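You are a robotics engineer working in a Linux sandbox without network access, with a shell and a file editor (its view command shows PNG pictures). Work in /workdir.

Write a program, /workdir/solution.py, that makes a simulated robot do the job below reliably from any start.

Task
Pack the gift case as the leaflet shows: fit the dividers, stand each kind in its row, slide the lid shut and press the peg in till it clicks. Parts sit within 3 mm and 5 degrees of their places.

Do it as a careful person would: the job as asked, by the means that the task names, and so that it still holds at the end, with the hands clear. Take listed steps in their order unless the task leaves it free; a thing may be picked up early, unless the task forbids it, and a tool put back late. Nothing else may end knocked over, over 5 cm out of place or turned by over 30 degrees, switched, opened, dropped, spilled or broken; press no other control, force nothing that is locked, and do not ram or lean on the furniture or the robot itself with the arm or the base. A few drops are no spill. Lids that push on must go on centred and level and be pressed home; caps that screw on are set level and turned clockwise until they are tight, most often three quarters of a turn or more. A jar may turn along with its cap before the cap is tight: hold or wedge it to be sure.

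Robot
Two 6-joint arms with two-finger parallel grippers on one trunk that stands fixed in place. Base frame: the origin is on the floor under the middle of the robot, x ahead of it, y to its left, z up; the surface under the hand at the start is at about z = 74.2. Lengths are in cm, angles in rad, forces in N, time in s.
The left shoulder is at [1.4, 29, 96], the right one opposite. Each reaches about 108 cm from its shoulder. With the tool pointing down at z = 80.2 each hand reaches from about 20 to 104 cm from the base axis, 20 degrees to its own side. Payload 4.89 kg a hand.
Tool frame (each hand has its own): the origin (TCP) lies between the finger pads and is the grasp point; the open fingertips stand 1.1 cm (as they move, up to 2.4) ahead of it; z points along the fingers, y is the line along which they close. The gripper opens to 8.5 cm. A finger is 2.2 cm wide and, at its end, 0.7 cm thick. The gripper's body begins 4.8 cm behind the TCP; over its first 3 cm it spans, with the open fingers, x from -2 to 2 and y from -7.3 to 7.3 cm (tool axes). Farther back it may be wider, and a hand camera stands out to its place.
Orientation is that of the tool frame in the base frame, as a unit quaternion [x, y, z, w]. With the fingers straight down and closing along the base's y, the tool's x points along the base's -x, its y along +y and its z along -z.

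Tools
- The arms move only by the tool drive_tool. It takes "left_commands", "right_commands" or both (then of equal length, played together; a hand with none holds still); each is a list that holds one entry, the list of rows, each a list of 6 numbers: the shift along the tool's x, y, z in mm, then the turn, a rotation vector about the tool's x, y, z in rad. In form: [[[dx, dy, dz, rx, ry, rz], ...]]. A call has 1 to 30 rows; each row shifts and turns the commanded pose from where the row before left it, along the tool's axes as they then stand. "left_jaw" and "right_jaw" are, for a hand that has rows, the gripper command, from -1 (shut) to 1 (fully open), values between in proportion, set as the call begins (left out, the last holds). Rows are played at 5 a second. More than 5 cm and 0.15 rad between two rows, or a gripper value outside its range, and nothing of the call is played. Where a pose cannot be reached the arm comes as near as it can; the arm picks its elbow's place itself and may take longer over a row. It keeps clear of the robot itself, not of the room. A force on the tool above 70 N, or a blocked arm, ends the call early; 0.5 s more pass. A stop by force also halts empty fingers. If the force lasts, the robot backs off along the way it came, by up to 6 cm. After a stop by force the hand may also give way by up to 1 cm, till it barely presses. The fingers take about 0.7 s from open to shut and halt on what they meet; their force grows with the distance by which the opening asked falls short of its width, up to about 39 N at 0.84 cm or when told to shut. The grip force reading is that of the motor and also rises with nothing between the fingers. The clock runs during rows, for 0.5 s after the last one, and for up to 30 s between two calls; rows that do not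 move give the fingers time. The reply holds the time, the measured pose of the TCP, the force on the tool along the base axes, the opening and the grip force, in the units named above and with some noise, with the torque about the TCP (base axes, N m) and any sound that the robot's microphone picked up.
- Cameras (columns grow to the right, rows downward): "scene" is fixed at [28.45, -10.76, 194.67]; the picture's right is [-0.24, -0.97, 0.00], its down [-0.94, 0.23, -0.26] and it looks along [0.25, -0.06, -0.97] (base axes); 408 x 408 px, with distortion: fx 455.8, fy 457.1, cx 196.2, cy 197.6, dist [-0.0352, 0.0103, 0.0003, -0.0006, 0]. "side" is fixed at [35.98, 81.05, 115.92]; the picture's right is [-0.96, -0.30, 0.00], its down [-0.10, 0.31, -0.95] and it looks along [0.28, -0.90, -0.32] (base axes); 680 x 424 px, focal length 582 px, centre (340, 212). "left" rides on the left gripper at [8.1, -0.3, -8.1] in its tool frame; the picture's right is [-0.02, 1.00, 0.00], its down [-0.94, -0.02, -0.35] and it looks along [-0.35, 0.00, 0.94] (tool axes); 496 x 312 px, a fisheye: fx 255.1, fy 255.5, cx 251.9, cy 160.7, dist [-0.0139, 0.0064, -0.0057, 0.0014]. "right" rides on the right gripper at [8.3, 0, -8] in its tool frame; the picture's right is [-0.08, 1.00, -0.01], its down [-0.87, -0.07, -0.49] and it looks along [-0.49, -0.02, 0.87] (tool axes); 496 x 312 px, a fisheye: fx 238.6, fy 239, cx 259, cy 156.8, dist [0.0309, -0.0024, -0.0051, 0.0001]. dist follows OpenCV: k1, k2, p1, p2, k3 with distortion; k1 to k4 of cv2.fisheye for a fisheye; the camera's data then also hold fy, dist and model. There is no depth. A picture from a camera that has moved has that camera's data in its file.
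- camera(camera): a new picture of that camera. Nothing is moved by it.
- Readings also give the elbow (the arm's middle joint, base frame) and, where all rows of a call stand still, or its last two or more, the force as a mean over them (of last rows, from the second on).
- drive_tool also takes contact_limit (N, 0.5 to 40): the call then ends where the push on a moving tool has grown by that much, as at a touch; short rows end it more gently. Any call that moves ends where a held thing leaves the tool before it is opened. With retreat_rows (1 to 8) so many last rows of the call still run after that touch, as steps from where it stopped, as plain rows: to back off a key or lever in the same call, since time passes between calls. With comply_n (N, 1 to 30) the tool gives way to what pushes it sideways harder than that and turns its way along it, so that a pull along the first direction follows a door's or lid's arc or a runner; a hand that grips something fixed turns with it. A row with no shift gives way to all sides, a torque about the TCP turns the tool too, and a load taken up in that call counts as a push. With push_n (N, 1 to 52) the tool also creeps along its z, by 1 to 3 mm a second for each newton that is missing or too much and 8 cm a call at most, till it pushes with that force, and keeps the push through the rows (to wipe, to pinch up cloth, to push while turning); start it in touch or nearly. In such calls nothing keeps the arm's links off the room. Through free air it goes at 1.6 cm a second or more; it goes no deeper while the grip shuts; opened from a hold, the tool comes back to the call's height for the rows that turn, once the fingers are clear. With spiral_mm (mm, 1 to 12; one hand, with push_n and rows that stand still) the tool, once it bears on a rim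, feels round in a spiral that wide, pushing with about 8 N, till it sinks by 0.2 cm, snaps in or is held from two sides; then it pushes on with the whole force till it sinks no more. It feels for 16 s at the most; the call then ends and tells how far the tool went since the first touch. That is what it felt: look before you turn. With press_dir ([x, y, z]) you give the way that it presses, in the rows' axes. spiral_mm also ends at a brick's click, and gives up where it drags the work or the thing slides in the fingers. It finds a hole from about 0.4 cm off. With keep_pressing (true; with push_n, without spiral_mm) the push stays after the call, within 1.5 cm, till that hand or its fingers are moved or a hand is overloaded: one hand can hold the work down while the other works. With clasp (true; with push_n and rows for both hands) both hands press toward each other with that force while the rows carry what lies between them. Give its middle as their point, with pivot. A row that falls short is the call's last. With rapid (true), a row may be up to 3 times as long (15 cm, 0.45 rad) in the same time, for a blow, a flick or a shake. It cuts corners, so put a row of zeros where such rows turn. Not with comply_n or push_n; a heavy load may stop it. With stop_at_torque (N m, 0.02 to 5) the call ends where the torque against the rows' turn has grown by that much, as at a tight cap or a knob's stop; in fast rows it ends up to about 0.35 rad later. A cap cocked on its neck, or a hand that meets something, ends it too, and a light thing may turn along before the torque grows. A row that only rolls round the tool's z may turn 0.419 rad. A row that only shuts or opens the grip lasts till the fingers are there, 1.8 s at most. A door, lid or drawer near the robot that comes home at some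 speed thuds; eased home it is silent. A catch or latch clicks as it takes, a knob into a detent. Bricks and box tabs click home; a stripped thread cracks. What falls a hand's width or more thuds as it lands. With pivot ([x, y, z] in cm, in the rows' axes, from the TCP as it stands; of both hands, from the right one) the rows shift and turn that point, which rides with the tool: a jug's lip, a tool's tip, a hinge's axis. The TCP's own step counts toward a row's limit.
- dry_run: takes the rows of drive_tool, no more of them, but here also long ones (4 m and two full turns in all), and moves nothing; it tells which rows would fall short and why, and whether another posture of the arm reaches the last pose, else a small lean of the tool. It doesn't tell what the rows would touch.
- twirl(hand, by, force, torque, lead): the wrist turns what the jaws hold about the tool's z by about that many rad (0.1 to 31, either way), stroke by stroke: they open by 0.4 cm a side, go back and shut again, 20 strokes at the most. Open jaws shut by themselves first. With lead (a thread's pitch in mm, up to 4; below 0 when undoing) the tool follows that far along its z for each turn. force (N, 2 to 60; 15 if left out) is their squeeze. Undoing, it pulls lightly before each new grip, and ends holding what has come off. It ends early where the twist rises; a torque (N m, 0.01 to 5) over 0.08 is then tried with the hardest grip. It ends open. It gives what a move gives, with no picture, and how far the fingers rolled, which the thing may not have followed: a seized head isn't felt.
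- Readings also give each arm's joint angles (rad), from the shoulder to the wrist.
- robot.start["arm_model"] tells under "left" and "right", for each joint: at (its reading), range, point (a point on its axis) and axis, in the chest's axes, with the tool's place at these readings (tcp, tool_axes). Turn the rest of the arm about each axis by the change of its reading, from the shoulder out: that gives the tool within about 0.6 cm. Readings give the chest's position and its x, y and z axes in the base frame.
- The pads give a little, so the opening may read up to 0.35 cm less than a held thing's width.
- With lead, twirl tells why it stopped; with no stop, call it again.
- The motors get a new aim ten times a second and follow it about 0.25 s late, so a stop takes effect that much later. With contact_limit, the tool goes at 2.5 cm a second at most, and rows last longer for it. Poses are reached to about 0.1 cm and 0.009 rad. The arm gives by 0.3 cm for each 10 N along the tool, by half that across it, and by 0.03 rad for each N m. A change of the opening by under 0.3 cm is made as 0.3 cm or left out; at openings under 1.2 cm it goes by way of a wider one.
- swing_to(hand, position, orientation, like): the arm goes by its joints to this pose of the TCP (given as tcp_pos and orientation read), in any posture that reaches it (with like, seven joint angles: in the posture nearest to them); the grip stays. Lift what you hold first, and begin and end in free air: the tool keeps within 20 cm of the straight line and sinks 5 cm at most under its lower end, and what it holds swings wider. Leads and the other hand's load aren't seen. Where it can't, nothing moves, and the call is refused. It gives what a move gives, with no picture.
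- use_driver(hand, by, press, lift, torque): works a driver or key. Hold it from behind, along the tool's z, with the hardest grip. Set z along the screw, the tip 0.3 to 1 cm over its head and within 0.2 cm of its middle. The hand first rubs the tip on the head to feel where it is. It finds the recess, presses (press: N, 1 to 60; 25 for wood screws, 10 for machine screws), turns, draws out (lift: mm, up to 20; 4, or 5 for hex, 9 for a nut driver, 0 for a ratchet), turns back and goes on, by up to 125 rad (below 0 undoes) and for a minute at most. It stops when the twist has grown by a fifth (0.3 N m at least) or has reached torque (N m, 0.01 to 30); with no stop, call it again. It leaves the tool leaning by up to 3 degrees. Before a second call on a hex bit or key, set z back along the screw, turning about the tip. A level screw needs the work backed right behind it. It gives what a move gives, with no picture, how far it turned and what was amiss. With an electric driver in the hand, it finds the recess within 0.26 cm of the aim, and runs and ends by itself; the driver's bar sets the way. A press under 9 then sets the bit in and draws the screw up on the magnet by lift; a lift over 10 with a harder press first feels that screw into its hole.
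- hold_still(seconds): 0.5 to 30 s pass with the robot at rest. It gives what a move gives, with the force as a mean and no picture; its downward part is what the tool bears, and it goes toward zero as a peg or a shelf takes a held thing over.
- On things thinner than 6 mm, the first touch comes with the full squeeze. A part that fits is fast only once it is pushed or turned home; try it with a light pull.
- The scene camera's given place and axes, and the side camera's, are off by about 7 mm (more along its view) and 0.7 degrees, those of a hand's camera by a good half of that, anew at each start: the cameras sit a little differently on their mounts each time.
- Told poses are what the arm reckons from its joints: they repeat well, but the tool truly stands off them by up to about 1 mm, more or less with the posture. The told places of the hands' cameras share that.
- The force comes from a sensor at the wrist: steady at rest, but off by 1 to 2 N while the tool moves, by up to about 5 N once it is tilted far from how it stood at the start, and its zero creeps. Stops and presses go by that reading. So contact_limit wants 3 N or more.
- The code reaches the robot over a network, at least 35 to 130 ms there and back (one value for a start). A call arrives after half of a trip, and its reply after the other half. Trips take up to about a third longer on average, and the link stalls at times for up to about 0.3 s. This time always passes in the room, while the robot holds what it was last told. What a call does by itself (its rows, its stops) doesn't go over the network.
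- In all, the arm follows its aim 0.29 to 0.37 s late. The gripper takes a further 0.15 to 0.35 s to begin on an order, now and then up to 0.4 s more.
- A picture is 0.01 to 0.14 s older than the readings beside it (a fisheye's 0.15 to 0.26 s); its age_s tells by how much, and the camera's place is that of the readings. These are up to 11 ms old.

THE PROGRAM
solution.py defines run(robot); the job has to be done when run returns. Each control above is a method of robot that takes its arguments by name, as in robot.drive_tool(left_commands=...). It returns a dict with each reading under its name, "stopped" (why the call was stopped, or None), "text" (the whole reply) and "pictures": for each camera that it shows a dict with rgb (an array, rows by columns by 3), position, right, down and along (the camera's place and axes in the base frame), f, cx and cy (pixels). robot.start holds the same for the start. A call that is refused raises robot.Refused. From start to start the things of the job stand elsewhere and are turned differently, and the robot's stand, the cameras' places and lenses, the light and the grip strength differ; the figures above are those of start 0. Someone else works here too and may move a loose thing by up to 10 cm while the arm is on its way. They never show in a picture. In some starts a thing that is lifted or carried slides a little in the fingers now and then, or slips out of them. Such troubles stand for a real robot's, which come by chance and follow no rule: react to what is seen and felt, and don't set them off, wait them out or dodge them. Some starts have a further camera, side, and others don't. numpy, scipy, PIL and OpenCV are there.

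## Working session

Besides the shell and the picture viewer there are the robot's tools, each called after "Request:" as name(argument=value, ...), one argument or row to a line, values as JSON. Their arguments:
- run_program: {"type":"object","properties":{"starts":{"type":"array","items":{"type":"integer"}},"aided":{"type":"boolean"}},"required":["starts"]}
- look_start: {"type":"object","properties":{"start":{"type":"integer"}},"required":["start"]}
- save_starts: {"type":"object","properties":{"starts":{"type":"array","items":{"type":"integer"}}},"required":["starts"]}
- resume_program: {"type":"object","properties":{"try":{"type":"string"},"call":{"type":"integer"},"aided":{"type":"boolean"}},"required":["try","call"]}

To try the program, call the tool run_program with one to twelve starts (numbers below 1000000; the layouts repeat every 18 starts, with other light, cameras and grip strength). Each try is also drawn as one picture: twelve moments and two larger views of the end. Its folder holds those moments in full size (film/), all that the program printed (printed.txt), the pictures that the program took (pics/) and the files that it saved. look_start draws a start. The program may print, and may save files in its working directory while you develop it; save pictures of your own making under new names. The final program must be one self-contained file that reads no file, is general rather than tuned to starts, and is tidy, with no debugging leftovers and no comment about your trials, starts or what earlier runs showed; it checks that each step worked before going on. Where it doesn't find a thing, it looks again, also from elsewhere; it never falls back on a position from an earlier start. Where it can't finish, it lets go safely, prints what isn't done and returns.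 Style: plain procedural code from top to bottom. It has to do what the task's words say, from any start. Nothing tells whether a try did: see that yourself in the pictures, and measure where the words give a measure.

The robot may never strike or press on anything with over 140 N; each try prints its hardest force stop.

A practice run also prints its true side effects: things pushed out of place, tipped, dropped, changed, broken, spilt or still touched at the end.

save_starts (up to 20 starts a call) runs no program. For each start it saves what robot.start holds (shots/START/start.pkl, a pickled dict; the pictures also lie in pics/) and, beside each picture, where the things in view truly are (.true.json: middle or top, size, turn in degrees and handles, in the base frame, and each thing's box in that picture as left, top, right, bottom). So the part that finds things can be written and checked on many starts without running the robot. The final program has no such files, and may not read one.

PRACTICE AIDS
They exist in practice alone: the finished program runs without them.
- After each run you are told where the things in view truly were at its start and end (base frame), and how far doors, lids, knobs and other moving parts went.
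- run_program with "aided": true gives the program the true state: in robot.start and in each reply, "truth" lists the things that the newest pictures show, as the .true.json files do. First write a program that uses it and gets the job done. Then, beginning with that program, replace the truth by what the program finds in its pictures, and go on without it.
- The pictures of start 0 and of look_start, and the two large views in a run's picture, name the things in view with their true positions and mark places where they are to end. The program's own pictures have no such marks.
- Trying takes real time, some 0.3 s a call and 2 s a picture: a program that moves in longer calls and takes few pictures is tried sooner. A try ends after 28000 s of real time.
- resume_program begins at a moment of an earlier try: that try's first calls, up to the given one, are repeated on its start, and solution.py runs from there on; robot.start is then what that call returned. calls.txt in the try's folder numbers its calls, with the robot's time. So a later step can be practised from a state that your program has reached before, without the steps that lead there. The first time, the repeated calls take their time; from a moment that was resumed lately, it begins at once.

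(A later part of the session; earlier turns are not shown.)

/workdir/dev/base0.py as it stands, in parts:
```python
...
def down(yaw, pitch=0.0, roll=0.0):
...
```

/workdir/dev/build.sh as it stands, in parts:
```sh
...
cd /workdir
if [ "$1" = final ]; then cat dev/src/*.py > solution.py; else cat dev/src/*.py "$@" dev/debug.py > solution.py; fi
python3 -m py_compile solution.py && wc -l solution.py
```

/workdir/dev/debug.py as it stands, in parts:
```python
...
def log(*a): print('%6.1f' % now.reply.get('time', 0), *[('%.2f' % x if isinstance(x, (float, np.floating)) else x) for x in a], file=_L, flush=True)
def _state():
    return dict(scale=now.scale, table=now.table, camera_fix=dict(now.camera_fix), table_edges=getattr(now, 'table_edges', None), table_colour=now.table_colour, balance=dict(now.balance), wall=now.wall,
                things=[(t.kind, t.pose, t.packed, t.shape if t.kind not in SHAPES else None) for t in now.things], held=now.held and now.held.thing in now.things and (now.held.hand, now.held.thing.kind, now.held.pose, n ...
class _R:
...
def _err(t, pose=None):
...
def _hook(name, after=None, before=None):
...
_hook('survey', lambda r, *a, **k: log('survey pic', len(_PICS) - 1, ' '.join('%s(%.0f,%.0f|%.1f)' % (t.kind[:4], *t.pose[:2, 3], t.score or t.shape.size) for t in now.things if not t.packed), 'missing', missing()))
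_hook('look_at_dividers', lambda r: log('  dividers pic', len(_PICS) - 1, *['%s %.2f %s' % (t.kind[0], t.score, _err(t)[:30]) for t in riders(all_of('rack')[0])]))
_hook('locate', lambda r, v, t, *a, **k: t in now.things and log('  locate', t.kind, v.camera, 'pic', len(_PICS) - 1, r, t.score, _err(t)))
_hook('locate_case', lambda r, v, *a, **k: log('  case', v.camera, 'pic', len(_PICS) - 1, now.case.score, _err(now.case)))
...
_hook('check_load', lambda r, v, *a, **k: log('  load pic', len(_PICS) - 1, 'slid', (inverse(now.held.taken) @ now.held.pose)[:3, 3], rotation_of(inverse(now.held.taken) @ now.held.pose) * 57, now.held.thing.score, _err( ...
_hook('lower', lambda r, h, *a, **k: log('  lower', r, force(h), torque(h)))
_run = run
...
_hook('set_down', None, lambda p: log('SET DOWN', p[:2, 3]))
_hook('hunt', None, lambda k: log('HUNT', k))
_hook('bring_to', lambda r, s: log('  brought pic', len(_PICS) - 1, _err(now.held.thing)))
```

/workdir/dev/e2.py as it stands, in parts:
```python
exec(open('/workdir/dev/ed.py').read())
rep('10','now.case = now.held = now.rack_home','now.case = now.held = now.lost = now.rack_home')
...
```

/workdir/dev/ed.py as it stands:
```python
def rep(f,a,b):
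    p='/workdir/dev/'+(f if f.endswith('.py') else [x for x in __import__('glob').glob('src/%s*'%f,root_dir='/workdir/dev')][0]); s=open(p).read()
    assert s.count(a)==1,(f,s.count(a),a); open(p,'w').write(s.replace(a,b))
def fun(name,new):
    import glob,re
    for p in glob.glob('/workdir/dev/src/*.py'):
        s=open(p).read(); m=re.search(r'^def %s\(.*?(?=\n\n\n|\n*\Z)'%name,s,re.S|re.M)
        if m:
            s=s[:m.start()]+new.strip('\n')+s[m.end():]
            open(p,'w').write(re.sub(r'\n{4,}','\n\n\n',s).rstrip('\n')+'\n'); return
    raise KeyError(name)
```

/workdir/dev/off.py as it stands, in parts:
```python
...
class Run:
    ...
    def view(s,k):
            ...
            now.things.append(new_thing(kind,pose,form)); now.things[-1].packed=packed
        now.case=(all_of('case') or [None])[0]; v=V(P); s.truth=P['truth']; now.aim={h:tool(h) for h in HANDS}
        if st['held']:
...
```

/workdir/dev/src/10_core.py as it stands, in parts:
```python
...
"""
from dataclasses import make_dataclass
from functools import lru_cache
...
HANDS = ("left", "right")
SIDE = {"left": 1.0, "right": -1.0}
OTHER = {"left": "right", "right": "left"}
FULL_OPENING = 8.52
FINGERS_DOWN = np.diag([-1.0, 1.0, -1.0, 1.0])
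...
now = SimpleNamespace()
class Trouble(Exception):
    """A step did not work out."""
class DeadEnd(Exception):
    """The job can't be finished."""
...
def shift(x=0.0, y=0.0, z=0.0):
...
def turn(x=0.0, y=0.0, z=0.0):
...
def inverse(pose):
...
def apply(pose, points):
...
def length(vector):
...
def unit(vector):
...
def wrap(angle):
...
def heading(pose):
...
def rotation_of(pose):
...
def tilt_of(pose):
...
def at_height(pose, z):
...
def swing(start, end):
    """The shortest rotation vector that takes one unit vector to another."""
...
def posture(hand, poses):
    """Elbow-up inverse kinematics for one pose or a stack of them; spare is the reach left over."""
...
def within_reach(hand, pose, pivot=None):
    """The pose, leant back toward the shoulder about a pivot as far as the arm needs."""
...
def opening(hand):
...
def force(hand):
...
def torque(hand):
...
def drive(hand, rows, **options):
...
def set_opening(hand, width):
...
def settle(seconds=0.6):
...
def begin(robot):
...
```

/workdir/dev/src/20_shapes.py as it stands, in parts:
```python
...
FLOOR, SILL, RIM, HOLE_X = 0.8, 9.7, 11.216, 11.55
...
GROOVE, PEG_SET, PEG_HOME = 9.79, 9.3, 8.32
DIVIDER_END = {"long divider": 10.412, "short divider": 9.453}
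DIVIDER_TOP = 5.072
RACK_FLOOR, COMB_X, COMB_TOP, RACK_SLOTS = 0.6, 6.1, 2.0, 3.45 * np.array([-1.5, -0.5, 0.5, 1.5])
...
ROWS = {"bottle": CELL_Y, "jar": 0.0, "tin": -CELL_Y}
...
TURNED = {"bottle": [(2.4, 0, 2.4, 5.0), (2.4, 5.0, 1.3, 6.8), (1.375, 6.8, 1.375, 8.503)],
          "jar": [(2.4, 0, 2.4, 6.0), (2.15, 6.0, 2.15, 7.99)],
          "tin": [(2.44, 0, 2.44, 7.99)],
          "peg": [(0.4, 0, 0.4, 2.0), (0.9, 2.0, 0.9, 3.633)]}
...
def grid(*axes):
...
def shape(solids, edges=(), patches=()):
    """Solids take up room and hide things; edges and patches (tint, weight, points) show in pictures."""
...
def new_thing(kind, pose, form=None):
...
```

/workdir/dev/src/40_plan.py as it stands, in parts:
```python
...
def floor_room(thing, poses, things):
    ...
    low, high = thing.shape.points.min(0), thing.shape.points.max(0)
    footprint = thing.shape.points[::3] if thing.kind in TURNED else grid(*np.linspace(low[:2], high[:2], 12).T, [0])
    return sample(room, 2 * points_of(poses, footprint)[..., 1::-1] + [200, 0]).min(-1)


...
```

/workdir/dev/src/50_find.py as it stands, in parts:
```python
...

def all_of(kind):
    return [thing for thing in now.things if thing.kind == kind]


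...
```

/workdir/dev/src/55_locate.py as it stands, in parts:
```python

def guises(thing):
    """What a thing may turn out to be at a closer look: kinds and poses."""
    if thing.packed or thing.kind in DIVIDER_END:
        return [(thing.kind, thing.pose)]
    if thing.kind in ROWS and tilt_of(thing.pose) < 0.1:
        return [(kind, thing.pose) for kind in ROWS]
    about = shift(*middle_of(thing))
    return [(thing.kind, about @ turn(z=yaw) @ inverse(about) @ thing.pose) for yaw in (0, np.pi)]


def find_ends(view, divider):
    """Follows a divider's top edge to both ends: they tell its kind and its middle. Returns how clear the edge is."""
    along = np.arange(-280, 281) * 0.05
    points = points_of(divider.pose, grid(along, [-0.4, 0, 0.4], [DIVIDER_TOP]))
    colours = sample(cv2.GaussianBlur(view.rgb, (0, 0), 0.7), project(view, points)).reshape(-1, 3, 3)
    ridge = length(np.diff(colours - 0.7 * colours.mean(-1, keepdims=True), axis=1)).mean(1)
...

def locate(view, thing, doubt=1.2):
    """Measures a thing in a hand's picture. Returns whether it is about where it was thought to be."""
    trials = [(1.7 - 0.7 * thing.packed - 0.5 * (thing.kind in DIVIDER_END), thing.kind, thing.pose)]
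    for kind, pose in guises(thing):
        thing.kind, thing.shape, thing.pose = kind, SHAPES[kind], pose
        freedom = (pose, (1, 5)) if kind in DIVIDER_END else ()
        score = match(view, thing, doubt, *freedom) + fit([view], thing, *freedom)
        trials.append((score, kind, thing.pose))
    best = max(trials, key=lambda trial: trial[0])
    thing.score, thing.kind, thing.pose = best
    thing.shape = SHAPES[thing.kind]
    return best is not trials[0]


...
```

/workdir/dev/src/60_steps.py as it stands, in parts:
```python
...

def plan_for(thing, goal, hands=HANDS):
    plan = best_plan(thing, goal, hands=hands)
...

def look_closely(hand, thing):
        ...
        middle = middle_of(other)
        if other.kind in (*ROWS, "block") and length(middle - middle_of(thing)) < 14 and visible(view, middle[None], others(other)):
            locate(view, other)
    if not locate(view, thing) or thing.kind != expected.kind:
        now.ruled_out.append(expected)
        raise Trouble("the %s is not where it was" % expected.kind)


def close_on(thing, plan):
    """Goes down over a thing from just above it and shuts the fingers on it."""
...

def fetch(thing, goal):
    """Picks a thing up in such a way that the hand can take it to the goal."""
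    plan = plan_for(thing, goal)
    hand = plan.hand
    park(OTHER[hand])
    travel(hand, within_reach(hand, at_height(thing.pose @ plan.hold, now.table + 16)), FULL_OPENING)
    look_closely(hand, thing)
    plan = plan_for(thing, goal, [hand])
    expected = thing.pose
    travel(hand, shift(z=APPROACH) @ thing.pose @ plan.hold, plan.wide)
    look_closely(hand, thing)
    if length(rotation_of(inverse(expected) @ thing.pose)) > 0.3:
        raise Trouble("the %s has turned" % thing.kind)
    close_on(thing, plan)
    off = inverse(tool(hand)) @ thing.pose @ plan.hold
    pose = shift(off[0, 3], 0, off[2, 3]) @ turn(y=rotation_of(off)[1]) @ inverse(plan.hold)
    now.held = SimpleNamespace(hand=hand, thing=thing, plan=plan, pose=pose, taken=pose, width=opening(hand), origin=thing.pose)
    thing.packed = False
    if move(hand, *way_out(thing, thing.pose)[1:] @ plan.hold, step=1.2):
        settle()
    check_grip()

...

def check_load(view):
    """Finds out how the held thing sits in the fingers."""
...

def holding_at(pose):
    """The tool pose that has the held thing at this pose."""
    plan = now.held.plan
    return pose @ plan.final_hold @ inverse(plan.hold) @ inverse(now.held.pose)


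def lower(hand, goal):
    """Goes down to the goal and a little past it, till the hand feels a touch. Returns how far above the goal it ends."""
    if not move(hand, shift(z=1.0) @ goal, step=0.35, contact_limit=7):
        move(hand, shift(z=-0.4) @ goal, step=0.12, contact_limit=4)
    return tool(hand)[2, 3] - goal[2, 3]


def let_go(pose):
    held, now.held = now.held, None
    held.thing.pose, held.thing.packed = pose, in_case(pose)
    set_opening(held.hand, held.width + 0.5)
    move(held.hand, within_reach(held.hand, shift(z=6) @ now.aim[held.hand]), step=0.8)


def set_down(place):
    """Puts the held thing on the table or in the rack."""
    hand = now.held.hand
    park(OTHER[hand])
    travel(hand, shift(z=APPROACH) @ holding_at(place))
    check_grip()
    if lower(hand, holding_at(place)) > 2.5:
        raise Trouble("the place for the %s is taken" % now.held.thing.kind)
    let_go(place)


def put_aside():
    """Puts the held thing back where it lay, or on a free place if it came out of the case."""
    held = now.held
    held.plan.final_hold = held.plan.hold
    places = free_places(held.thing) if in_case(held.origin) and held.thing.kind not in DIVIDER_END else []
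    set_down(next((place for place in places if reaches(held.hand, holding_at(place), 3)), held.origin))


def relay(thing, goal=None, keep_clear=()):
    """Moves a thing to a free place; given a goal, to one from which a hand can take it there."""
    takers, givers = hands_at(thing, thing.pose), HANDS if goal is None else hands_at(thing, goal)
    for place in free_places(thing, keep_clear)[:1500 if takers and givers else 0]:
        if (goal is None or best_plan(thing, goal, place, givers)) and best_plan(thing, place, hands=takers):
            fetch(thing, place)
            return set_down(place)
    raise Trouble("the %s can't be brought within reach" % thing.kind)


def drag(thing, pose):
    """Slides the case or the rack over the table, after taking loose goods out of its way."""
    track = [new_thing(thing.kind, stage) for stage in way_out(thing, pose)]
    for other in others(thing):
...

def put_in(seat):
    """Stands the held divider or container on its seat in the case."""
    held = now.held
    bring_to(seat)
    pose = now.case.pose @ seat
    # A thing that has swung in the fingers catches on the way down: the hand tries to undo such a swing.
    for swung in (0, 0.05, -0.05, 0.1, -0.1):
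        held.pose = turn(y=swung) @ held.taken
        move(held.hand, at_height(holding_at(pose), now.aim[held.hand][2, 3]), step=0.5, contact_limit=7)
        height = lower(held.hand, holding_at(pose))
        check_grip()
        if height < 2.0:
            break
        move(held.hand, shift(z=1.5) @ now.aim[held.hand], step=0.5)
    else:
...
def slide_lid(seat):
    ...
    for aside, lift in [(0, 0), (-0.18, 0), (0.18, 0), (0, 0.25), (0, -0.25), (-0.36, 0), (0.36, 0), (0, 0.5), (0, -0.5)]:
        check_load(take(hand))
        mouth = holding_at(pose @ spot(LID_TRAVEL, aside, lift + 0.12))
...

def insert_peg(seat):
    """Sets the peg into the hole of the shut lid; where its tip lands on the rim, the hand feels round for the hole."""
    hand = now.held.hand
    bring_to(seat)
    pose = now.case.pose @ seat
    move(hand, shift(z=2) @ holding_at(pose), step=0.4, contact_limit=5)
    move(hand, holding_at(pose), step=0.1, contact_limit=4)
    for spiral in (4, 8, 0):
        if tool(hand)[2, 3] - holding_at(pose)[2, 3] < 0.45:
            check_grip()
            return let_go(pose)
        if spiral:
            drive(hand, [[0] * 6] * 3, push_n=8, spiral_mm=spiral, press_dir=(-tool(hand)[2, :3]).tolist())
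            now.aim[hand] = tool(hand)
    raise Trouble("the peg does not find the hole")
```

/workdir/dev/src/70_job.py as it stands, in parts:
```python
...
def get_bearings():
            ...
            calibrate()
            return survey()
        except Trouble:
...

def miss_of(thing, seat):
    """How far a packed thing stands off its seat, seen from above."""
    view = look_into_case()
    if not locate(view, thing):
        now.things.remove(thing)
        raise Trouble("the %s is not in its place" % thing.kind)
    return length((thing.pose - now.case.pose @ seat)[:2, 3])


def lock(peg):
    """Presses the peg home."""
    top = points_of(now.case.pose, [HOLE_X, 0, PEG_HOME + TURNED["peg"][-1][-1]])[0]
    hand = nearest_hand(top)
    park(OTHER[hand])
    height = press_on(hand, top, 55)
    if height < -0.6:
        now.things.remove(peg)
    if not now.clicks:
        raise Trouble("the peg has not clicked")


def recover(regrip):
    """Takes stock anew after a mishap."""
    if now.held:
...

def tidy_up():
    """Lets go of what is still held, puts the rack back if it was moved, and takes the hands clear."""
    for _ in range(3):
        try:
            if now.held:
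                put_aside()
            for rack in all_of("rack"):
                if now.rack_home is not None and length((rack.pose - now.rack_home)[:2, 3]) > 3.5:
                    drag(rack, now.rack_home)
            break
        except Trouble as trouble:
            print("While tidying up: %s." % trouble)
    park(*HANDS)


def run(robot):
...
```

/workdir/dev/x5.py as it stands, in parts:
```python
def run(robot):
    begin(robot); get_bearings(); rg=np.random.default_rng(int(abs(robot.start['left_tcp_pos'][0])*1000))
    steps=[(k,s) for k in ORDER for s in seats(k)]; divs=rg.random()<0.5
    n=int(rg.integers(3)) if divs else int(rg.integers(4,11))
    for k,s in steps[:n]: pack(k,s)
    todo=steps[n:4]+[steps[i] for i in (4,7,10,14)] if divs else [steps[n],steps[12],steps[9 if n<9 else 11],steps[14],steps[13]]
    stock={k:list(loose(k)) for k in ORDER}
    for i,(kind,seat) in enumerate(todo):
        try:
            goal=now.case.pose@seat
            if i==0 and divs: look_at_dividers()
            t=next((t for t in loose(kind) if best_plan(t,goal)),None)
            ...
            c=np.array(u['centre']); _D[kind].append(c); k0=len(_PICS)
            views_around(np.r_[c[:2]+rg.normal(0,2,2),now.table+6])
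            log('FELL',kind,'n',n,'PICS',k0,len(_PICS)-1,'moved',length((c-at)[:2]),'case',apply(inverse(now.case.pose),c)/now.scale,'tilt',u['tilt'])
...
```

```bash
cd /workdir && cat > dev/e3.py <<'E'
exec(open('/workdir/dev/ed.py').read())
fun('guises','''
def guises(thing):
    """What a thing may turn out to be at a closer look: kind, shape, pose and the score that proves it."""
    kind, form, pose = thing.kind, thing.shape, thing.pose
    if form is FALLEN.get(kind):
        return [(kind, form, pose, 0.9)]
    if kind in DIVIDER_END:
        return [(kind, form, pose, 0.6 if thing.packed else 1.2)]
    if thing.packed:
        return [(kind, form, pose, 1.0)]
    if kind in ROWS:
        return [(kind, SHAPES[kind], pose, 1.7 if kind == "bottle" else 1.9) for kind in ROWS]
    about = shift(*middle_of(thing))
    return [(kind, form, about @ turn(z=yaw) @ inverse(about) @ pose, 1.7) for yaw in (0, np.pi)]
''')
fun('locate','''
def locate(view, thing, doubt=1.2):
    """Measures a thing in a hand's picture. Returns whether it is about where it was thought to be."""
    trials = [(0, thing.kind, thing.shape, thing.pose)]
    for thing.kind, thing.shape, thing.pose, needed in guises(thing):
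        freedom = (thing.pose, (1, 5)) if thing.kind in DIVIDER_END and tilt_of(thing.pose) < 0.2 else ()
        score = match(view, thing, doubt, *freedom) + fit([view], thing, *freedom)
        if score > needed:
            trials.append((score, thing.kind, thing.shape, thing.pose))
    thing.score, thing.kind, thing.shape, thing.pose = max(trials, key=lambda trial: trial[0])
    return thing.score > 0
''')
fun('look_at_dividers','''
def look_into_rack(rack):
    """Finds the dividers that stand in the rack, with the hand's camera across them so that it sees their ends."""
    top = points_of(rack.pose, [0, 0, RACK_FLOOR + DIVIDER_TOP])[0]
    hand = nearest_hand(top)
    out = top - now.shoulder[hand]
    view = look_at(hand, top, 11, wrap(2 * (heading(rack.pose) - np.arctan2(out[1], out[0])) + np.pi) / 2, back=-1)
    now.things = [thing for thing in now.things if thing not in riders(rack)]
    found = [new_thing("short divider", rack.pose @ spot(0, y, RACK_FLOOR)) for y in np.linspace(-8.6, 8.6, 11) if view]
    for divider in found:
        divider.score = locate(view, divider) and divider.score + find_ends(view, divider)
    for divider in sorted(found, key=lambda divider: -divider.score):
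        if divider.score > 1.9 and len(all_of(divider.kind)) < 2 and room_at(middle_of(divider), all_of(*DIVIDER_END)) > 2:
            now.things.append(divider)
    if riders(rack) and len(all_of(*DIVIDER_END)) == 4:
        offsets = np.array([inverse(rack.pose) @ divider.pose for divider in riders(rack)])
        x, y = offsets[:, :2, 3].T / now.scale
        aside = y - RACK_SLOTS[abs(y[:, None] - RACK_SLOTS).argmin(1)]
        rack.pose = rack.pose @ spot(x.mean(), aside.mean()) @ turn(z=np.mean([heading(offset) for offset in offsets]))


def find_dividers():
    """Looks into the rack; if dividers are missing there, it may have been moved, and the scene camera looks for it."""
    for rack in all_of("rack"):
        look_into_rack(rack)
        if len(all_of(*DIVIDER_END)) < 4:
            things, now.things = now.things, [thing for thing in others(rack) if thing not in riders(rack)]
            survey()
            for moved in all_of("rack"):
                look_into_rack(moved)
            if len(all_of(*DIVIDER_END)) <= sum(thing.kind in DIVIDER_END for thing in things):
                now.things = things
''')
fun('views_around','')
fun('hunt','')
rep('50','''def all_of(kind):
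    return [thing for thing in now.things if thing.kind == kind]''','''def all_of(*kinds):
    return [thing for thing in now.things if thing.kind in kinds]''')
fun('examine','''
def appraised(views, kind, pose, axes, bonus=0.0):
    thing = new_thing(kind, pose, FALLEN[kind])
    thing.score = bonus + fit(views, thing, axes=axes, spans=(4, 2.5, 1.5))
    thing.score += np.mean([edge_score(view, thing.pose, edges_in(view, thing), 0.8) + tint_score(view, thing.pose, thing.shape.patches)
                            for view in views])
    return thing


def ground_under(pose):
    return now.table + FLOOR * now.scale * in_case(pose)


def squared_up(thing):
    """The pose in which a thing would rest squarely on the ground, if it is near such a pose."""
    up = max([*thing.pose[:3, :3].T, *-thing.pose[:3, :3].T], key=lambda axis: axis[2])
    pivot = shift(*middle_of(thing) + up * np.ptp(heights_of(thing, thing.pose)) / 2.5)
    pose = pivot @ turn(*swing(up, [0, 0, 1])) @ inverse(pivot) @ thing.pose
    gap = heights_of(thing, pose).min() - ground_under(pose)
    return [shift(z=-gap) @ pose] if up[2] > 0.95 and abs(gap) < 0.8 else []


def examine(views, kind, point):
    """The likeliest sighting, in any attitude, of a kind of thing round a point."""
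    middle = SHAPES[kind].middle
    flips = [np.eye(4), spot(*middle) @ (turn(z=np.pi) if kind == "lid" else turn(x=np.pi)) @ spot(*-middle)]
    trials = [appraised(views, kind, pose @ flip, range(6)) for pose in likely_poses(views, kind, point)[:6] for flip in flips]
    square = [pose for trial in sorted(trials, key=lambda trial: -trial.score)[:4] for pose in squared_up(trial)]
    trials += [appraised(views, kind, pose, ON_TABLE, 0.08) for pose in square + [now.case.pose @ seat for seat in seats(kind)]]
    known = all_of(*ORDER)
    for trial in trials:
        trial.score *= np.mean(room_at(points_of(trial.pose, middle + 0.7 * (trial.shape.points - middle)), known) < 0.1) < 0.3
    return max(trials, key=lambda trial: trial.score)


def views_around(point, distance):
    """Pictures of a point from all round."""
    views = []
    for hand in sorted(free_hands(point), key=lambda hand: length(point - now.shoulder[hand])):
        for farther in (distance, distance + 7):
            if len(views) < 3:
                views += [view for yaw in (-2.4, -1.2, 0, 1.2, 2.4) if (view := look_at(hand, point, farther, yaw, back=-0.3 * farther))]
    return views


def likely_places(near):
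    """Where a lost thing may lie: where it was last, where the scene camera shows something unknown, then all over."""
    park(*HANDS)
    view, before = take("scene"), all_of("clutter")
    now.things = [thing for thing in now.things if thing not in before]
    note_clutter(view, *map_table(view))
    unknown = sorted((thing.pose[:3, 3] for thing in all_of("clutter")), key=lambda point: length(point - near))
    sweep = grid(range(35, 105, 15), range(-75, 76, 15), [now.table])
    points = [near, *(point for point in unknown if room_at(point, before) > 1), now.case.pose[:3, 3], *unknown,
              *sorted(sweep[inside_table(sweep) > -2], key=lambda point: length(point - near))]
    return [np.r_[point[:2], now.table + 4] for point in points]


def hunt(kind, near):
    """Looks for a lost thing with the hands' cameras; a sighting counts once a closer look bears it out."""
    for point in likely_places(near):
        distance = 20
        for needed in (1.0, 1.15):
            views = views_around(point, distance)
            if len(views) < 2 or (thing := examine(views, kind, point)).score < needed:
                break
            point, distance = middle_of(thing), 8 + thing.shape.size
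        else:
            thing.pose = shift(z=max(0, ground_under(thing.pose) - heights_of(thing, thing.pose).min())) @ thing.pose
            thing.packed, thing.astray = in_case(thing.pose), True
            if kind in ROWS and tilt_of(thing.pose) < 0.001:
                thing.shape = SHAPES[kind]
            now.things = [other for other in now.things if other.kind != "clutter" or room_at(other.pose[:3, 3], [thing]) > 4] + [thing]
            return survey()
    raise DeadEnd("no %s is to be found" % kind)
''')
open('/workdir/dev/src/60_steps.py','w').write(open('/workdir/dev/src_bak6/60_steps.py').read())
fun('plan_for','''
def lose(thing):
    """Forgets where a thing is; it will be hunted for."""
    if thing.kind in ORDER:
        now.things.remove(thing)
        now.lost = thing


def plan_for(thing, goal, hands=HANDS):
    plan = best_plan(thing, goal, hands=hands)
    if plan is None:
        raise Trouble("no hand can take the %s to its place" % thing.kind)
    return plan
''')
rep('60','''        now.ruled_out.append(expected)
''','''        now.ruled_out.append(expected)
        if thing.astray:
            thing.kind = expected.kind
            lose(thing)
''')
rep('60','''        if other.kind in (*ROWS, "block") and length(middle - middle_of(thing)) < 14 and visible(view, middle[None], others(other)):
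            locate(view, other)''','''        if other.kind in (*ROWS, "block") and length(middle - middle_of(thing)) < 14 and visible(view, middle[None], others(other)):
            locate(view, other, 0.3 if other.packed else 1.2)''')
fun('close_on','''
def short_of(grasp, distance):
    """The tool pose from which a grasp is approached: above it, as far as the thing between the jaws allows."""
    across = grasp[:3, 1]
    return shift(*distance * unit([0, 0, 1] - across[2] * across)) @ grasp


def close_on(thing, plan):
    """Goes down over a thing from just above it and shuts the fingers on it."""
    hand, grasp = plan.hand, thing.pose @ plan.hold
    if (move(hand, short_of(grasp, length((now.aim[hand] - grasp)[:3, 3])), contact_limit=6)
            or move(hand, grasp, step=0.35, contact_limit=5)):
        if length((tool(hand) - grasp)[:3, 3]) > 0.3:
            lose(thing)
            raise Trouble("the fingers ran into something at the %s" % thing.kind)
    if thing.kind in DIVIDER_END and plan.width > 1 and abs(apply(plan.hold, [0, 0, tip_ahead(plan.width)])[1]) < 0.15:
        # To get hold of the thin edges, the fingertips feel for what the divider lies on.
        if move(hand, grasp @ shift(z=0.9), step=0.06, contact_limit=4):
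            move(hand, now.aim[hand] @ shift(z=tip_ahead(opening(hand)) - tip_ahead(plan.width) - 0.03))
    if abs(set_opening(hand, 0) - plan.width) > min(0.4, 0.6 * plan.width):
        set_opening(hand, plan.wide)
        lose(thing)
        raise Trouble("the fingers missed the %s" % thing.kind)


def note_held(hand, thing, hold, spin, origin):
    off = inverse(tool(hand)) @ thing.pose @ hold
    pose = shift(off[0, 3], 0, off[2, 3]) @ turn(y=rotation_of(off)[1]) @ inverse(hold)
    now.held = SimpleNamespace(hand=hand, thing=thing, pose=pose, spin=spin, width=opening(hand), origin=origin)
    thing.packed = False
''')
fun('fetch','''
def fetch(thing, goal):
    """Picks a thing up in such a way that the hand can take it to the goal."""
    plan = plan_for(thing, goal)
    hand, grasp = plan.hand, thing.pose @ plan.hold
    park(OTHER[hand])
    travel(hand, within_reach(hand, at_height(grasp, max(now.table + 16, grasp[2, 3] + 6))), FULL_OPENING)
    look_closely(hand, thing)
    plan = plan_for(thing, goal, [hand])
    expected = thing.pose
    travel(hand, short_of(thing.pose @ plan.hold, APPROACH), plan.wide)
    look_closely(hand, thing)
    if length(rotation_of(inverse(expected) @ thing.pose)) > 0.3:
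        raise Trouble("the %s has turned" % thing.kind)
    close_on(thing, plan)
    note_held(hand, thing, plan.hold, plan.spin, thing.pose)
    if move(hand, *way_out(thing, thing.pose)[1:] @ plan.hold, step=1.2):
        settle()
    check_grip()
''')
fun('check_grip','''
def still_held():
    held = now.held
    if held and opening(held.hand) < held.width - min(0.8, 0.5 * held.width):
        held.thing.pose, now.held = tool(held.hand) @ held.pose, None
        lose(held.thing)
    return now.held is not None


def check_grip():
    if not still_held():
        raise Trouble("the %s has slipped out of the fingers" % now.lost.kind)
''')
fun('check_load','''
def check_lid():
    """Finds out how the lid sits in the fingers, with the camera of the hand that holds it."""
    view = take(now.held.hand)
    check_grip()
    lid, frame = now.held.thing, tool(now.held.hand)
    if match(view, lid, 1.2, frame, IN_FINGERS) + fit([view], lid, frame, IN_FINGERS) > 0.9:
        now.held.pose = inverse(frame) @ lid.pose


def meeting_place():
    return shift(56, 0, now.table + 35)


def inspect_load():
    """Finds out how the held thing sits in the fingers: it is held up for the other hand to look at."""
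    held, views = now.held, []
    thing, helper = held.thing, OTHER[held.hand]
    park(helper)
    travel(held.hand, meeting_place() @ FINGERS_DOWN)
    thing.pose, thing.shape, side = tool(held.hand) @ held.pose, FALLEN[thing.kind], SIDE[helper]
    for yaw in (-0.35, 0, 0.35):
        stand = shift(*middle_of(thing)) @ turn(z=yaw) @ shift(0, 14 * side, 14)
        move(helper, stand @ turn(x=-0.5 * side) @ turn(z=-side * np.pi / 2) @ FINGERS_DOWN, width=FULL_OPENING)
        views.append(take(helper))
    check_grip()
    frame, trials = tool(held.hand), []
    axes = IN_FINGERS + (3,) * (thing.kind in DIVIDER_END and held.width > 1)
    for swung in np.linspace(-0.9, 0.9, 11):
        thing.pose = frame @ turn(y=swung) @ held.pose
        match(views[1], thing, 1.5, frame, IN_FINGERS)
        trials.append((fit(views, thing, frame, axes), thing.pose))
    thing.score, thing.pose = max(trials, key=lambda trial: trial[0])
    if thing.score > 0.4:
        held.pose = inverse(frame) @ thing.pose
''')
fun('holding_at','''
def holding_at(pose):
    """The tool pose that has the held thing at this pose."""
    return pose @ now.held.spin @ inverse(now.held.pose)


def can_place(goal):
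    """Whether the hand can take its load to a goal as it now holds it; if so, settles which way round it goes."""
    held = now.held
    spins = spins_of(held.thing.kind)
    costs = efforts(held.hand, held.thing, goal, (spins @ inverse(held.pose))[None], np.array([held.width]))[0]
    if np.isfinite(costs).any():
        held.spin = spins[np.argmin(costs)]
    return np.isfinite(costs).any()


def plan_hand_over(goal):
    """The other hand's hold on the held divider, and the pose in which the divider is offered to it."""
    held, taker, plans = now.held, OTHER[now.held.hand], []
    holds, widths, awkward = holds_for(held.thing)
    # If the taker can't finish the job, it should at least leave the middle free for the next hand-over.
    costs = awkward + np.minimum(efforts(taker, held.thing, goal, holds, widths).min(1), 30 - abs(holds[:, 0, 0, 3]).clip(0, 8))
    fist = new_thing("fist", inverse(held.pose) / ([now.scale] * 3 + [1]), gripper_shape(round(held.width + 1.5, 1)))
    room = room_at(points_of(holds, gripper_shape(2.5).points / now.scale), [fist]).min(-1)
    offers = meeting_place() @ nudged(np.eye(4), np.eye(4), (3, 4, 5), now.chance.uniform(-np.pi, np.pi, (6000, 3))) @ held.pose

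    def strain(hand, tools):
        arm, behind = posture(hand, tools), posture(hand, tools @ shift(z=-12))
        cost = 4 * ramp(SIDE[hand] * arm.wrist[:, 1], 17, 9) + (1 + tools[:, 2, 2]) ** 2 + 2 * ramp(abs(arm.roll), 2.2, 3.0)
        return np.where((np.minimum(arm.spare, behind.spare) > 2) & (SIDE[hand] * arm.wrist[:, 1] > 9) & (tools[:, 2, 2] < -0.2), cost, np.inf)

    offering = strain(held.hand, offers @ inverse(held.pose))
    for grip, spin in np.argwhere((room > 1.2) & (widths < 1)[:, None]):
        both = offering + strain(taker, offers @ holds[grip, spin])
        plans.append((costs[grip] + 3 / room[grip, spin] + both.min(), holds[grip, spin], offers[np.argmin(both)]))
    cost, hold, offer = min(plans, key=lambda plan: plan[0], default=(np.inf, None, None))
    if np.isinf(cost):
        raise Trouble("the %s can't be handed over" % held.thing.kind)
    return hold, offer


def hand_over(goal):
    """Passes the held divider to the other hand."""
    held = now.held
    thing, giver, taker = held.thing, held.hand, OTHER[held.hand]
    thing.astray = True
    hold, offer = plan_hand_over(goal)
    park(taker)
    travel(giver, offer @ inverse(held.pose))
    check_grip()
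    thing.pose = tool(giver) @ held.pose
    grasp = thing.pose @ hold
    if (move(taker, grasp @ shift(z=-12), width=2.5) or move(taker, grasp, step=0.4, contact_limit=5)
            or abs(set_opening(taker, 0) - 0.3) > 0.18):
        giver = taker
    else:
        note_held(taker, thing, hold, np.eye(4), held.origin)
    set_opening(giver, opening(giver) + 1.5)
    move(giver, now.aim[giver] @ shift(z=-12), step=1.0)
''')
fun('let_go','''
def let_go(pose):
    held, now.held = now.held, None
    thing = held.thing
    thing.pose, thing.packed, thing.astray = pose, in_case(pose), thing.kind in ROWS and tilt_of(pose) > 0.1
    thing.shape = (FALLEN if thing.astray else SHAPES)[thing.kind]
    set_opening(held.hand, held.width + 0.5)
    move(held.hand, within_reach(held.hand, shift(z=6) @ now.aim[held.hand]), step=0.8)
''')
fun('put_aside','''
def put_aside():
    """Puts the held thing back where it lay, or else on a free place."""
    thing, origin = now.held.thing, now.held.origin
    places = [origin] * (not thing.astray) + [*free_places(thing, lying=thing.kind in DIVIDER_END), *free_places(thing, lying=thing.kind in ROWS)]
    set_down(next((place for place in places if can_place(place)), origin))
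''')
fun('relay','''
def relay(thing, goal=None, keep_clear=()):
    """Moves a thing to a free place; given a goal, if possible to one from which a hand can take it there."""
    takers, givers = hands_at(thing, thing.pose), HANDS if goal is None else hands_at(thing, goal)
    stages = [(place, goal) for place in free_places(thing, keep_clear)]
    stages += [(place, None) for place in free_places(thing, keep_clear, True)[now.chance.integers(24):200] if thing.astray]
    for place, onward in stages if takers and givers else []:
        if (onward is None or best_plan(thing, onward, place, givers)) and best_plan(thing, place, hands=takers):
            fetch(thing, place)
            return set_down(place)
    lose(thing)
    raise Trouble("the %s can't be brought within reach" % thing.kind)
''')
fun('put_in','''
def put_in(seat):
    """Stands the held divider or container on its seat in the case."""
    hand, kind = now.held.hand, now.held.thing.kind
    bring_to(seat)
    pose = now.case.pose @ seat
    height = lower(hand, holding_at(pose))
    check_grip()
    if height > 2.0:
        raise Trouble("the %s does not go down" % kind)
    let_go(pose)
    if kind in DIVIDER_END and height > 0.25:
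        press_on(hand, points_of(pose, [0, 0, DIVIDER_TOP])[0], 12)
''')
rep('60','check_load(take(hand))','check_lid()')
fun('insert_peg','''
def insert_peg(seat):
    """Sets the peg in. Its tip may land on the lid, and then on the sill: the hand feels round for each hole."""
    hand = now.held.hand
    bring_to(seat)
    pose = now.case.pose @ seat
    move(hand, shift(z=2) @ holding_at(pose), step=0.4, contact_limit=5)
    move(hand, shift(z=-0.3) @ holding_at(pose), step=0.1, contact_limit=4)
    for low_enough, spiral in [(0, 4), (0, 4), (0.05, 8), (0.2, 4), (0.6, 0)]:
        check_grip()
        if tool(hand)[2, 3] - holding_at(pose)[2, 3] < low_enough:
            return let_go(pose)
        if spiral:
            drive(hand, [[0] * 6] * 3, push_n=8, spiral_mm=spiral, press_dir=(-tool(hand)[2, :3]).tolist())
            now.aim[hand] = tool(hand)
    raise Trouble("the peg does not find the hole")
''')
fun('choose','''
def bring_rack(rack, kind, goal):
    """Drags the rack to where one hand can take its dividers to a goal. Returns whether there is such a place."""
    place = next((pose for pose in drag_places(rack) if best_plan(rack, pose) and all(
        best_plan(divider, goal, shift(1.5) @ pose @ inverse(rack.pose) @ divider.pose) for divider in loose(kind))), None)
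    if place is not None:
        now.rack_home = rack.pose if now.rack_home is None else now.rack_home
        drag(rack, place)
    return place is not None


def take_up(kind, goal):
    """Picks up the loose thing of a kind that is easiest to take to a goal; if none can be taken there, one is brought nearer."""
    for _ in range(5):
        if kind in DIVIDER_END and not any(thing.astray for thing in loose(kind)):
            find_dividers()
        if not loose(kind):
            hunt(kind, middle_of(next(iter(all_of("rack") * (kind in DIVIDER_END)), now.case)))
        choice = [thing for thing in loose(kind) if thing.astray] or loose(kind)
        costs = {thing: plan.cost for thing in choice if (plan := best_plan(thing, goal))}
        if costs:
            return fetch(min(costs, key=costs.get), goal)
        thing = max(choice, key=lambda thing: len(hands_at(thing, thing.pose)))
        if kind not in DIVIDER_END:
            relay(thing, goal)
        elif thing.astray or not bring_rack(*all_of("rack"), kind, goal):
            thing.astray = True
            fetch(thing, None)
            return get_good_hold(goal)
    raise Trouble("no hand can take a %s to its place" % kind)


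def get_good_hold(goal):
    """Makes sure that the load is held so that it can go to a goal: if not, a divider is handed over, all else put down."""
    for _ in range(6):
        inspect_load()
        if can_place(goal):
            return
        if now.held.thing.kind not in DIVIDER_END:
            return put_aside()
        hand_over(goal)
    raise Trouble("the hands get no good hold of the %s" % now.held.thing.kind)
''')
fun('miss_of','''
def miss_of(thing, seat):
    return length((thing.pose - now.case.pose @ seat)[:2, 3])


def open_seats():
    """The kinds and seats that are still to be packed, in the leaflet's order."""
    return [(kind, seat) for kind in ORDER for seat in seats(kind)
            if not any(thing.packed and not thing.astray and miss_of(thing, seat) < 2 for thing in all_of(kind))]


def check_packing(newest):
    """Measures the thing that has just been packed and the goods around it; what sits off its seat is marked astray."""
    view = look_into_case()
    newest.leeway *= 1.25
    for thing in all_of(*ROWS) if newest.kind in ROWS else [newest]:
        if thing.packed and locate(view, thing, 0.45 if thing.kind in DIVIDER_END else 1.2):
            miss = min(miss_of(thing, seat) for seat in seats(thing.kind))
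            thing.astray = miss > thing.leeway + 0.08 * (thing is not newest) + 0.3 * (thing.kind == "peg")
        elif thing is newest:
            lose(thing)
            raise Trouble("the %s is not in its place" % thing.kind)
''')
fun('lock','''
def lock(peg):
    """Presses the peg home."""
    top = points_of(now.case.pose, [HOLE_X, 0, PEG_HOME + TURNED["peg"][-1][-1]])[0]
    hand = nearest_hand(top)
    park(OTHER[hand])
    height = press_on(hand, top, 55)
    if height < -0.6 or not now.clicks and height > 0.2:
        lose(peg)
        raise Trouble("the peg has not clicked")
''')
fun('recover','''
def rise():
    """Takes the hands straight up, so that even a load that has swung in the fingers clears everything."""
    for hand in HANDS:
        move(hand, within_reach(hand, at_height(now.aim[hand], max(now.aim[hand][2, 3], now.table + 27))), step=1.5)


def recover():
    """Takes stock anew after a mishap."""
    rise()
    still_held()
    look_into_case()
    if now.lost:
        hunt(now.lost.kind, middle_of(now.lost))
    else:
        survey()
''')
fun('pack','''
def pack(kind, seat, regrip):
    """Gets one thing onto its seat and checks that it is there."""
    if now.held and regrip and kind not in DIVIDER_END:
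        inspect_load()
        put_aside()
    elif now.held and now.held.thing.kind != kind:
        put_aside()
    elif now.held:
        get_good_hold(now.case.pose @ seat)
    if not now.held:
        arrange_case()
        take_up(kind, now.case.pose @ seat)
    thing, now.clicks = now.held.thing, 0
    {"lid": slide_lid, "peg": insert_peg}.get(kind, put_in)(seat)
    check_packing(thing)


def pack_all():
    """Fills one seat after the other and locks the case; after a mishap it takes stock and tries again."""
    mishaps, shaken = Counter(), False
    while True:
        stage = len(open_seats())
        try:
            if shaken:
                recover()
            shaken = False
            if not open_seats():
                return lock(*all_of("peg"))
            pack(*open_seats()[0], regrip=mishaps[stage] % 2 == 0)
        except Trouble:
            mishaps[stage], shaken = mishaps[stage] + 1, True
            if mishaps[stage] > 12:
                raise
''')
fun('tidy_up','''
def tidy_up():
    """Lets go of what is still held, puts the rack back if it was moved, and takes the hands clear."""
    for _ in range(3):
        try:
            rise()
            if still_held():
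                put_aside()
            for rack in all_of("rack"):
                if now.rack_home is not None and length((rack.pose - now.rack_home)[:2, 3]) > 3.5:
                    drag(rack, now.rack_home)
            return park(*HANDS)
        except (Trouble, now.robot.Refused) as trouble:
            print("While tidying up: %s." % trouble)
''')
fun('run','''
def run(robot):
    begin(robot)
    try:
        get_bearings()
        pack_all()
    except (Trouble, DeadEnd, robot.Refused) as trouble:
        print("Stopped: %s. Not done: %s." % (trouble, ", ".join([kind for kind, _ in open_seats()] + ["locking"])))
    tidy_up()
''')
rep('10','from dataclasses','from collections import Counter\nfrom dataclasses')
rep('57','''            return survey()''','''            now.lost = None
            return survey()''')
rep('debug.py',"""things=[(t.kind, t.pose, t.packed, t.shape if t.kind not in SHAPES else None) for t in now.things]""","""things=[(t.kind, t.pose, t.packed, t.shape if t.kind not in SHAPES else None) for t in now.things], flags=[(t.astray, t.shape is FALLEN.get(t.kind)) for t in now.things]""")
rep('debug.py',"""_hook('look_at_dividers', lambda r: log('  dividers pic', len(_PICS) - 1, *['%s %.2f %s' % (t.kind[0], t.score, _err(t)[:30]) for t in riders(all_of('rack')[0])]))""",
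"""_hook('look_into_rack', lambda r, k: log('  dividers pic', len(_PICS) - 1, *['%s %.2f %s' % (t.kind[0], t.score, _err(t)[:30]) for t in riders(k)]))
_hook('examine', lambda r, v, k, p: log('  EXAMINE', k, p, 'pics', len(_PICS) - len(v), len(_PICS) - 1, 'score', r.score, 'at', apply(inverse(now.case.pose), middle_of(r)), _err(r)))
_hook('inspect_load', lambda r: log('  INSPECT pic', len(_PICS) - 1, now.held.thing.score, 'slid', (inverse(_TR['p']) @ now.held.pose)[:3, 3], rotation_of(inverse(_TR['p']) @ now.held.pose) * 57, _err(now.held.thing)), lambda: _TR.update(p=now.held.pose))
_hook('plan_hand_over', lambda r, g: log('  HAND OVER from', now.held.hand, r[0][:3, 3], r[0][:3, 2]))
_hook('close_on', lambda r, t, p: log(' gripped', t.kind, p.hand, 'cost', p.cost, 'w', p.width, opening(p.hand), 'slack', p.wide - p.width, 'hold', p.hold[:3, 3], p.hold[:3, 2]))""")
import re
s=open('/workdir/dev/debug.py').read()
s=re.sub(r"_hook\('fetch'.*\n","_hook('fetch', None, lambda t, *a, **k: log('FETCH', t.kind, t.pose[:2, 3]))\n",s)
s=re.sub(r"_hook\('check_load'.*\n","_hook('check_lid', lambda r: log('  load pic', len(_PICS) - 1, _err(now.held.thing)))\n",s)
s=re.sub(r"_hook\('miss_of'.*\n","_hook('check_packing', lambda r, t: log('PLACED', t.kind, min(miss_of(t, s) for s in seats(t.kind)), *['ASTRAY ' + u.kind for u in now.things if u.astray]))\n",s)
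s=s.replace("lambda k: log('HUNT', k)","lambda k, p: log('HUNT', k, p)").replace("t in now.things and log('  locate'","t in now.things and (not t.packed or t.astray or not r or t.kind not in ROWS) and log('  locate'")
s=s.replace("force(h), torque(h))","force(h))")
open('/workdir/dev/debug.py','w').write(s)
fun('torque','')
rep('off.py',"""        now.case=(all_of""","""        for t,(a,f) in zip(now.things,st.get('flags',[])): t.astray=a; t.shape=FALLEN[t.kind] if f else t.shape
        now.case=(all_of""")
E
python3 dev/e3.py && dev/build.sh && cat dev/t20.py dev/x5.py; ls runs/018_start217
```

```text
2031 solution.py
# offline rehearsal of the job logic with the motions stubbed out; N or N+1000*k (randomised)
exec(open('/workdir/dev/off.py').read()); W=pickle.load(open('dev/worlds.pkl','rb'))
def world(n):
    d=W[n]; setup(d); vars(now).update(d['state']); now.things=[new_thing(*t) for t in d['things'] if t[0] not in (*ROWS,*DIVIDER_END)]; now.case=all_of('case')[0]
    for k in list(ROWS)+list(DIVIDER_END):
        for t in tru(d,k): now.things.append(new_thing(k,shift(*t['centre'][:2],now.table+(RACK_FLOOR*now.scale if k in DIVIDER_END else 0))@turn(z=np.radians(t['yaw']))))
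    now.aim={h:parking_place(h) for h in HANDS}
survey=look_into_case=look_at_dividers=park=travel=close_on=set_opening=lambda *a,**k:None
def fetch(t,g): plan_for(t,g); now.h=t
def set_down(p): OUT.append('relay %s %s->%s'%(now.h.kind,now.h.pose[:2,3].round(),p[:2,3].round())); now.h.pose=p
_drag=drag
def move(h,*g,**k): now.last=g[-1]
def tool(h): return getattr(now,'last',parking_place(h) if hasattr(now,'table') else np.eye(4))
def drag(t,p): OUT.append('drag %s %s %.0f'%(t.kind,(p-t.pose)[:2,3],np.degrees(wrap(heading(p)-heading(t.pose))))); _drag(t,p)
def hunt(k): raise Trouble('no '+k)
def rehearse():
    try:
        for kind in ORDER:
            for seat in seats(kind):
                arrange_case(); t=choose(kind,now.case.pose@seat); t.pose=now.case.pose@seat; t.packed=True
        tidy_up()
    except Trouble as e: OUT.append('FAIL %s'%e)
if __name__=='__main__':
  for l in map(int,sys.argv[1:]):
    world(l%1000); OUT=[]; t0=time.time()
    if l>=1000:
        rg=np.random.default_rng(l)
        for t in all_of('peg'): m=shift(*middle_of(t)); t.pose=m@turn(z=rg.uniform(0,6.3))@inverse(m)@t.pose
    rehearse(); print(l%1000%18,l,'; '.join(OUT),'%.0fs'%(time.time()-t0),flush=True)
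def run(robot):
    begin(robot); get_bearings(); rg=np.random.default_rng(int(abs(robot.start['left_tcp_pos'][0])*1000))
    steps=[(k,s) for k in ORDER for s in seats(k)]; divs=rg.random()<0.5
    n=int(rg.integers(3)) if divs else int(rg.integers(4,11))
    for k,s in steps[:n]: pack(k,s)
    todo=steps[n:4]+[steps[i] for i in (4,7,10,14)] if divs else [steps[n],steps[12],steps[9 if n<9 else 11],steps[14],steps[13]]
    stock={k:list(loose(k)) for k in ORDER}
    for i,(kind,seat) in enumerate(todo):
        try:
            goal=now.case.pose@seat
            if i==0 and divs: look_at_dividers()
            t=next((t for t in loose(kind) if best_plan(t,goal)),None)
            if t is None: continue
            fetch(t,goal); _D['at']=rg.uniform(.8,1.1) if i==0 or i==1 and not divs else rg.uniform(0,.7) if kind!='peg' else rg.uniform(.3,.8)
            try: bring_to(seat)
            except Trouble: pass
            hand=now.held.hand; at=tool(hand)[:3,3]; now.held=None; now.things.remove(t); park(*HANDS); take('scene')
            known=[middle_of(o) for o in now.things if o.kind==kind]+_D.setdefault(kind,[np.zeros(3)])
            u=max([u for u in _TR['t'] if kind in u['name'].replace('sliding','')],key=lambda u:min(length(c-u['centre']) for c in known),default=None)
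            if u is None or min(length(c-u['centre']) for c in known)<1.5: log('FELL',kind,'out of sight'); continue
            c=np.array(u['centre']); _D[kind].append(c); k0=len(_PICS)
            views_around(np.r_[c[:2]+rg.normal(0,2,2),now.table+6])
            log('FELL',kind,'n',n,'PICS',k0,len(_PICS)-1,'moved',length((c-at)[:2]),'case',apply(inverse(now.case.pose),c)/now.scale,'tilt',u['tilt'])
        except Trouble: now.held=None
calls.txt
film
film.png
log.txt
pics
pics.pkl
printed.txt
solution.py
```

```bash
cd /workdir && cat > dev/e4.py <<'E'
exec(open('/workdir/dev/ed.py').read())
rep('60','''    if (move(taker, grasp @ shift(z=-12), width=2.5) or move(taker, grasp, step=0.4, contact_limit=5)
            or abs(set_opening(taker, 0) - 0.3) > 0.18):
        giver = taker
    else:
        note_held(taker, thing, hold, np.eye(4), held.origin)
    set_opening(giver, opening(giver) + 1.5)
    move(giver, now.aim[giver] @ shift(z=-12), step=1.0)''','''    stopped = move(taker, grasp @ shift(z=-12), width=2.5) or move(taker, grasp, step=0.4, contact_limit=5)
    if not stopped and abs(set_opening(taker, 0) - 0.3) < 0.18:
        note_held(taker, thing, hold, np.eye(4), held.origin)
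    leaving = OTHER[now.held.hand]
    set_opening(leaving, opening(leaving) + 1.5)
    move(leaving, now.aim[leaving] @ shift(z=-12), step=1.0)''')
s=open('/workdir/dev/t20.py').read()
s=s.replace('look_at_dividers','find_dividers=rise').replace("t=choose(kind,now.case.pose@seat);","take_up(kind,now.case.pose@seat); t=now.h;").replace("def hunt(k)","def hunt(k,p)")
open('/workdir/dev/t20.py','w').write(s)
E
python3 dev/e4.py; cat > dev/t28.py <<'E'
exec(open('/workdir/dev/t20.py').read().split("if __name__")[0])
print(sorted(W))
for n in (217,222):
  for trial in range(4):
    world(n); OUT=[]; rg=np.random.default_rng(trial); t=all_of('long divider')[0]; t.astray=True; t.shape=FALLEN[t.kind]
    t.pose=rg.choice(free_places(t,lying=True)[:600]); goal=now.case.pose@seats(t.kind)[0]
    t0=time.time(); p=best_plan(t,None); print(n,'pick',p.hand,'%.1f'%p.cost,p.hold[:3,3],p.wide-p.width)
    now.held=SimpleNamespace(hand=p.hand,thing=t,pose=inverse(p.hold),width=p.width,spin=np.eye(4))
    for k in range(3):
        hold,offer=plan_hand_over(goal); g=now.held.hand; A=offer@inverse(now.held.pose); B=offer@hold
        now.held=SimpleNamespace(hand=OTHER[g],thing=t,pose=inverse(hold),width=.3,spin=np.eye(4))
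        print('   ->',OTHER[g],hold[:3,3],hold[:3,2],'giver z',A[:3,2],'%.1f'%posture(g,A).roll,'taker z',B[:3,2],'%.1f'%posture(OTHER[g],B).roll,can_place(goal),'%.1fs'%(time.time()-t0))
E
python3 dev/t28.py
```

```text
[2, 5, 8, 9, 11, 12, 13, 15, 18, 19, 21, 22, 24, 25, 28, 32, 216, 217, 219, 220, 222, 223, 224, 226, 227, 229, 230, 232]Traceback (most recent call last):
  File "/workdir/dev/t28.py", line 7, in <module>
    t0=time.time(); p=best_plan(t,None); print(n,'pick',p.hand,'%.1f'%p.cost,p.hold[:3,3],p.wide-p.width)
                                                        ^^^^^^
AttributeError: 'NoneType' object has no attribute 'hand'
```

```bash
cd /workdir && python3 - <<'E'
exec(open('/workdir/dev/ed.py').read())
rep('40','''    footprint = thing.shape.points[::3] if thing.kind in TURNED else grid(*np.linspace(low[:2], high[:2], 12).T, [0])
''','''    broad = thing.kind in ("case", "rack", "lid")
    footprint = grid(*np.linspace(low[:2], high[:2], 12).T, [0]) if broad else thing.shape.points[::3]
''')
E
sed -i 's/^print(sorted(W))//' dev/t28.py; python3 dev/t28.py
```

```text
217 pick left 5.3 [5.34 2.   2.56] 2.4000000000000004
   -> right [-1.01  0.    5.13] [ 0.  0. -1.] giver z [ 0.36 -0.71 -0.61] -2.1 taker z [-0.37  0.48 -0.79] 0.4 True 0.3s
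   -> left [9.91 0.   2.56] [-1.  0. -0.] giver z [-0.02  0.76 -0.65] 1.3 taker z [-0.01 -0.65 -0.76] 1.7 False 0.5s
   -> right [-1.01  0.    5.13] [ 0.  0. -1.] giver z [ 0.15 -0.73 -0.67] 2.1 taker z [-0.09  0.66 -0.74] 1.7 True 0.7s
217 pick left 5.1 [5.34 2.   2.56] 2.4000000000000004
   -> right [-1.01  0.    5.13] [ 0.  0. -1.] giver z [ 0.36 -0.71 -0.61] -2.1 taker z [-0.37  0.48 -0.79] 0.4 True 0.3s
   -> left [9.91 0.   2.56] [-1.  0. -0.] giver z [-0.02  0.76 -0.65] 1.3 taker z [-0.01 -0.65 -0.76] 1.7 False 0.4s
   -> right [-1.01  0.    5.13] [ 0.  0. -1.] giver z [ 0.15 -0.73 -0.67] 2.1 taker z [-0.09  0.66 -0.74] 1.7 True 0.7s
217 pick left 5.2 [5.34 2.   2.56] 2.4000000000000004
   -> right [-1.01  0.    5.13] [ 0.  0. -1.] giver z [ 0.36 -0.71 -0.61] -2.1 taker z [-0.37  0.48 -0.79] 0.4 True 0.3s
   -> left [9.91 0.   2.56] [-1.  0. -0.] giver z [-0.02  0.76 -0.65] 1.3 taker z [-0.01 -0.65 -0.76] 1.7 False 0.4s
   -> right [-1.01  0.    5.13] [ 0.  0. -1.] giver z [ 0.15 -0.73 -0.67] 2.1 taker z [-0.09  0.66 -0.74] 1.7 True 0.7s
217 pick left 5.1 [-5.34  2.    2.56] 2.4000000000000004
   -> right [ 1.01 -0.    5.13] [ 0.  0. -1.] giver z [-0.39 -0.7  -0.59] -0.6 taker z [ 0.41  0.45 -0.8 ] 2.2 True 0.3s
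   -> left [-9.91  0.    2.56] [ 1. -0. -0.] giver z [-0.02  0.76 -0.65] 1.3 taker z [-0.01 -0.65 -0.76] 1.7 False 0.4s
   -> right [ 1.01 -0.    5.13] [ 0.  0. -1.] giver z [ 0.15 -0.73 -0.67] 2.1 taker z [-0.09  0.66 -0.74] 1.7 True 0.7sTraceback (most recent call last):
  File "/workdir/dev/t28.py", line 7, in <module>
    t0=time.time(); p=best_plan(t,None); print(n,'pick',p.hand,'%.1f'%p.cost,p.hold[:3,3],p.wide-p.width)
                                                        ^^^^^^
AttributeError: 'NoneType' object has no attribute 'hand'
```

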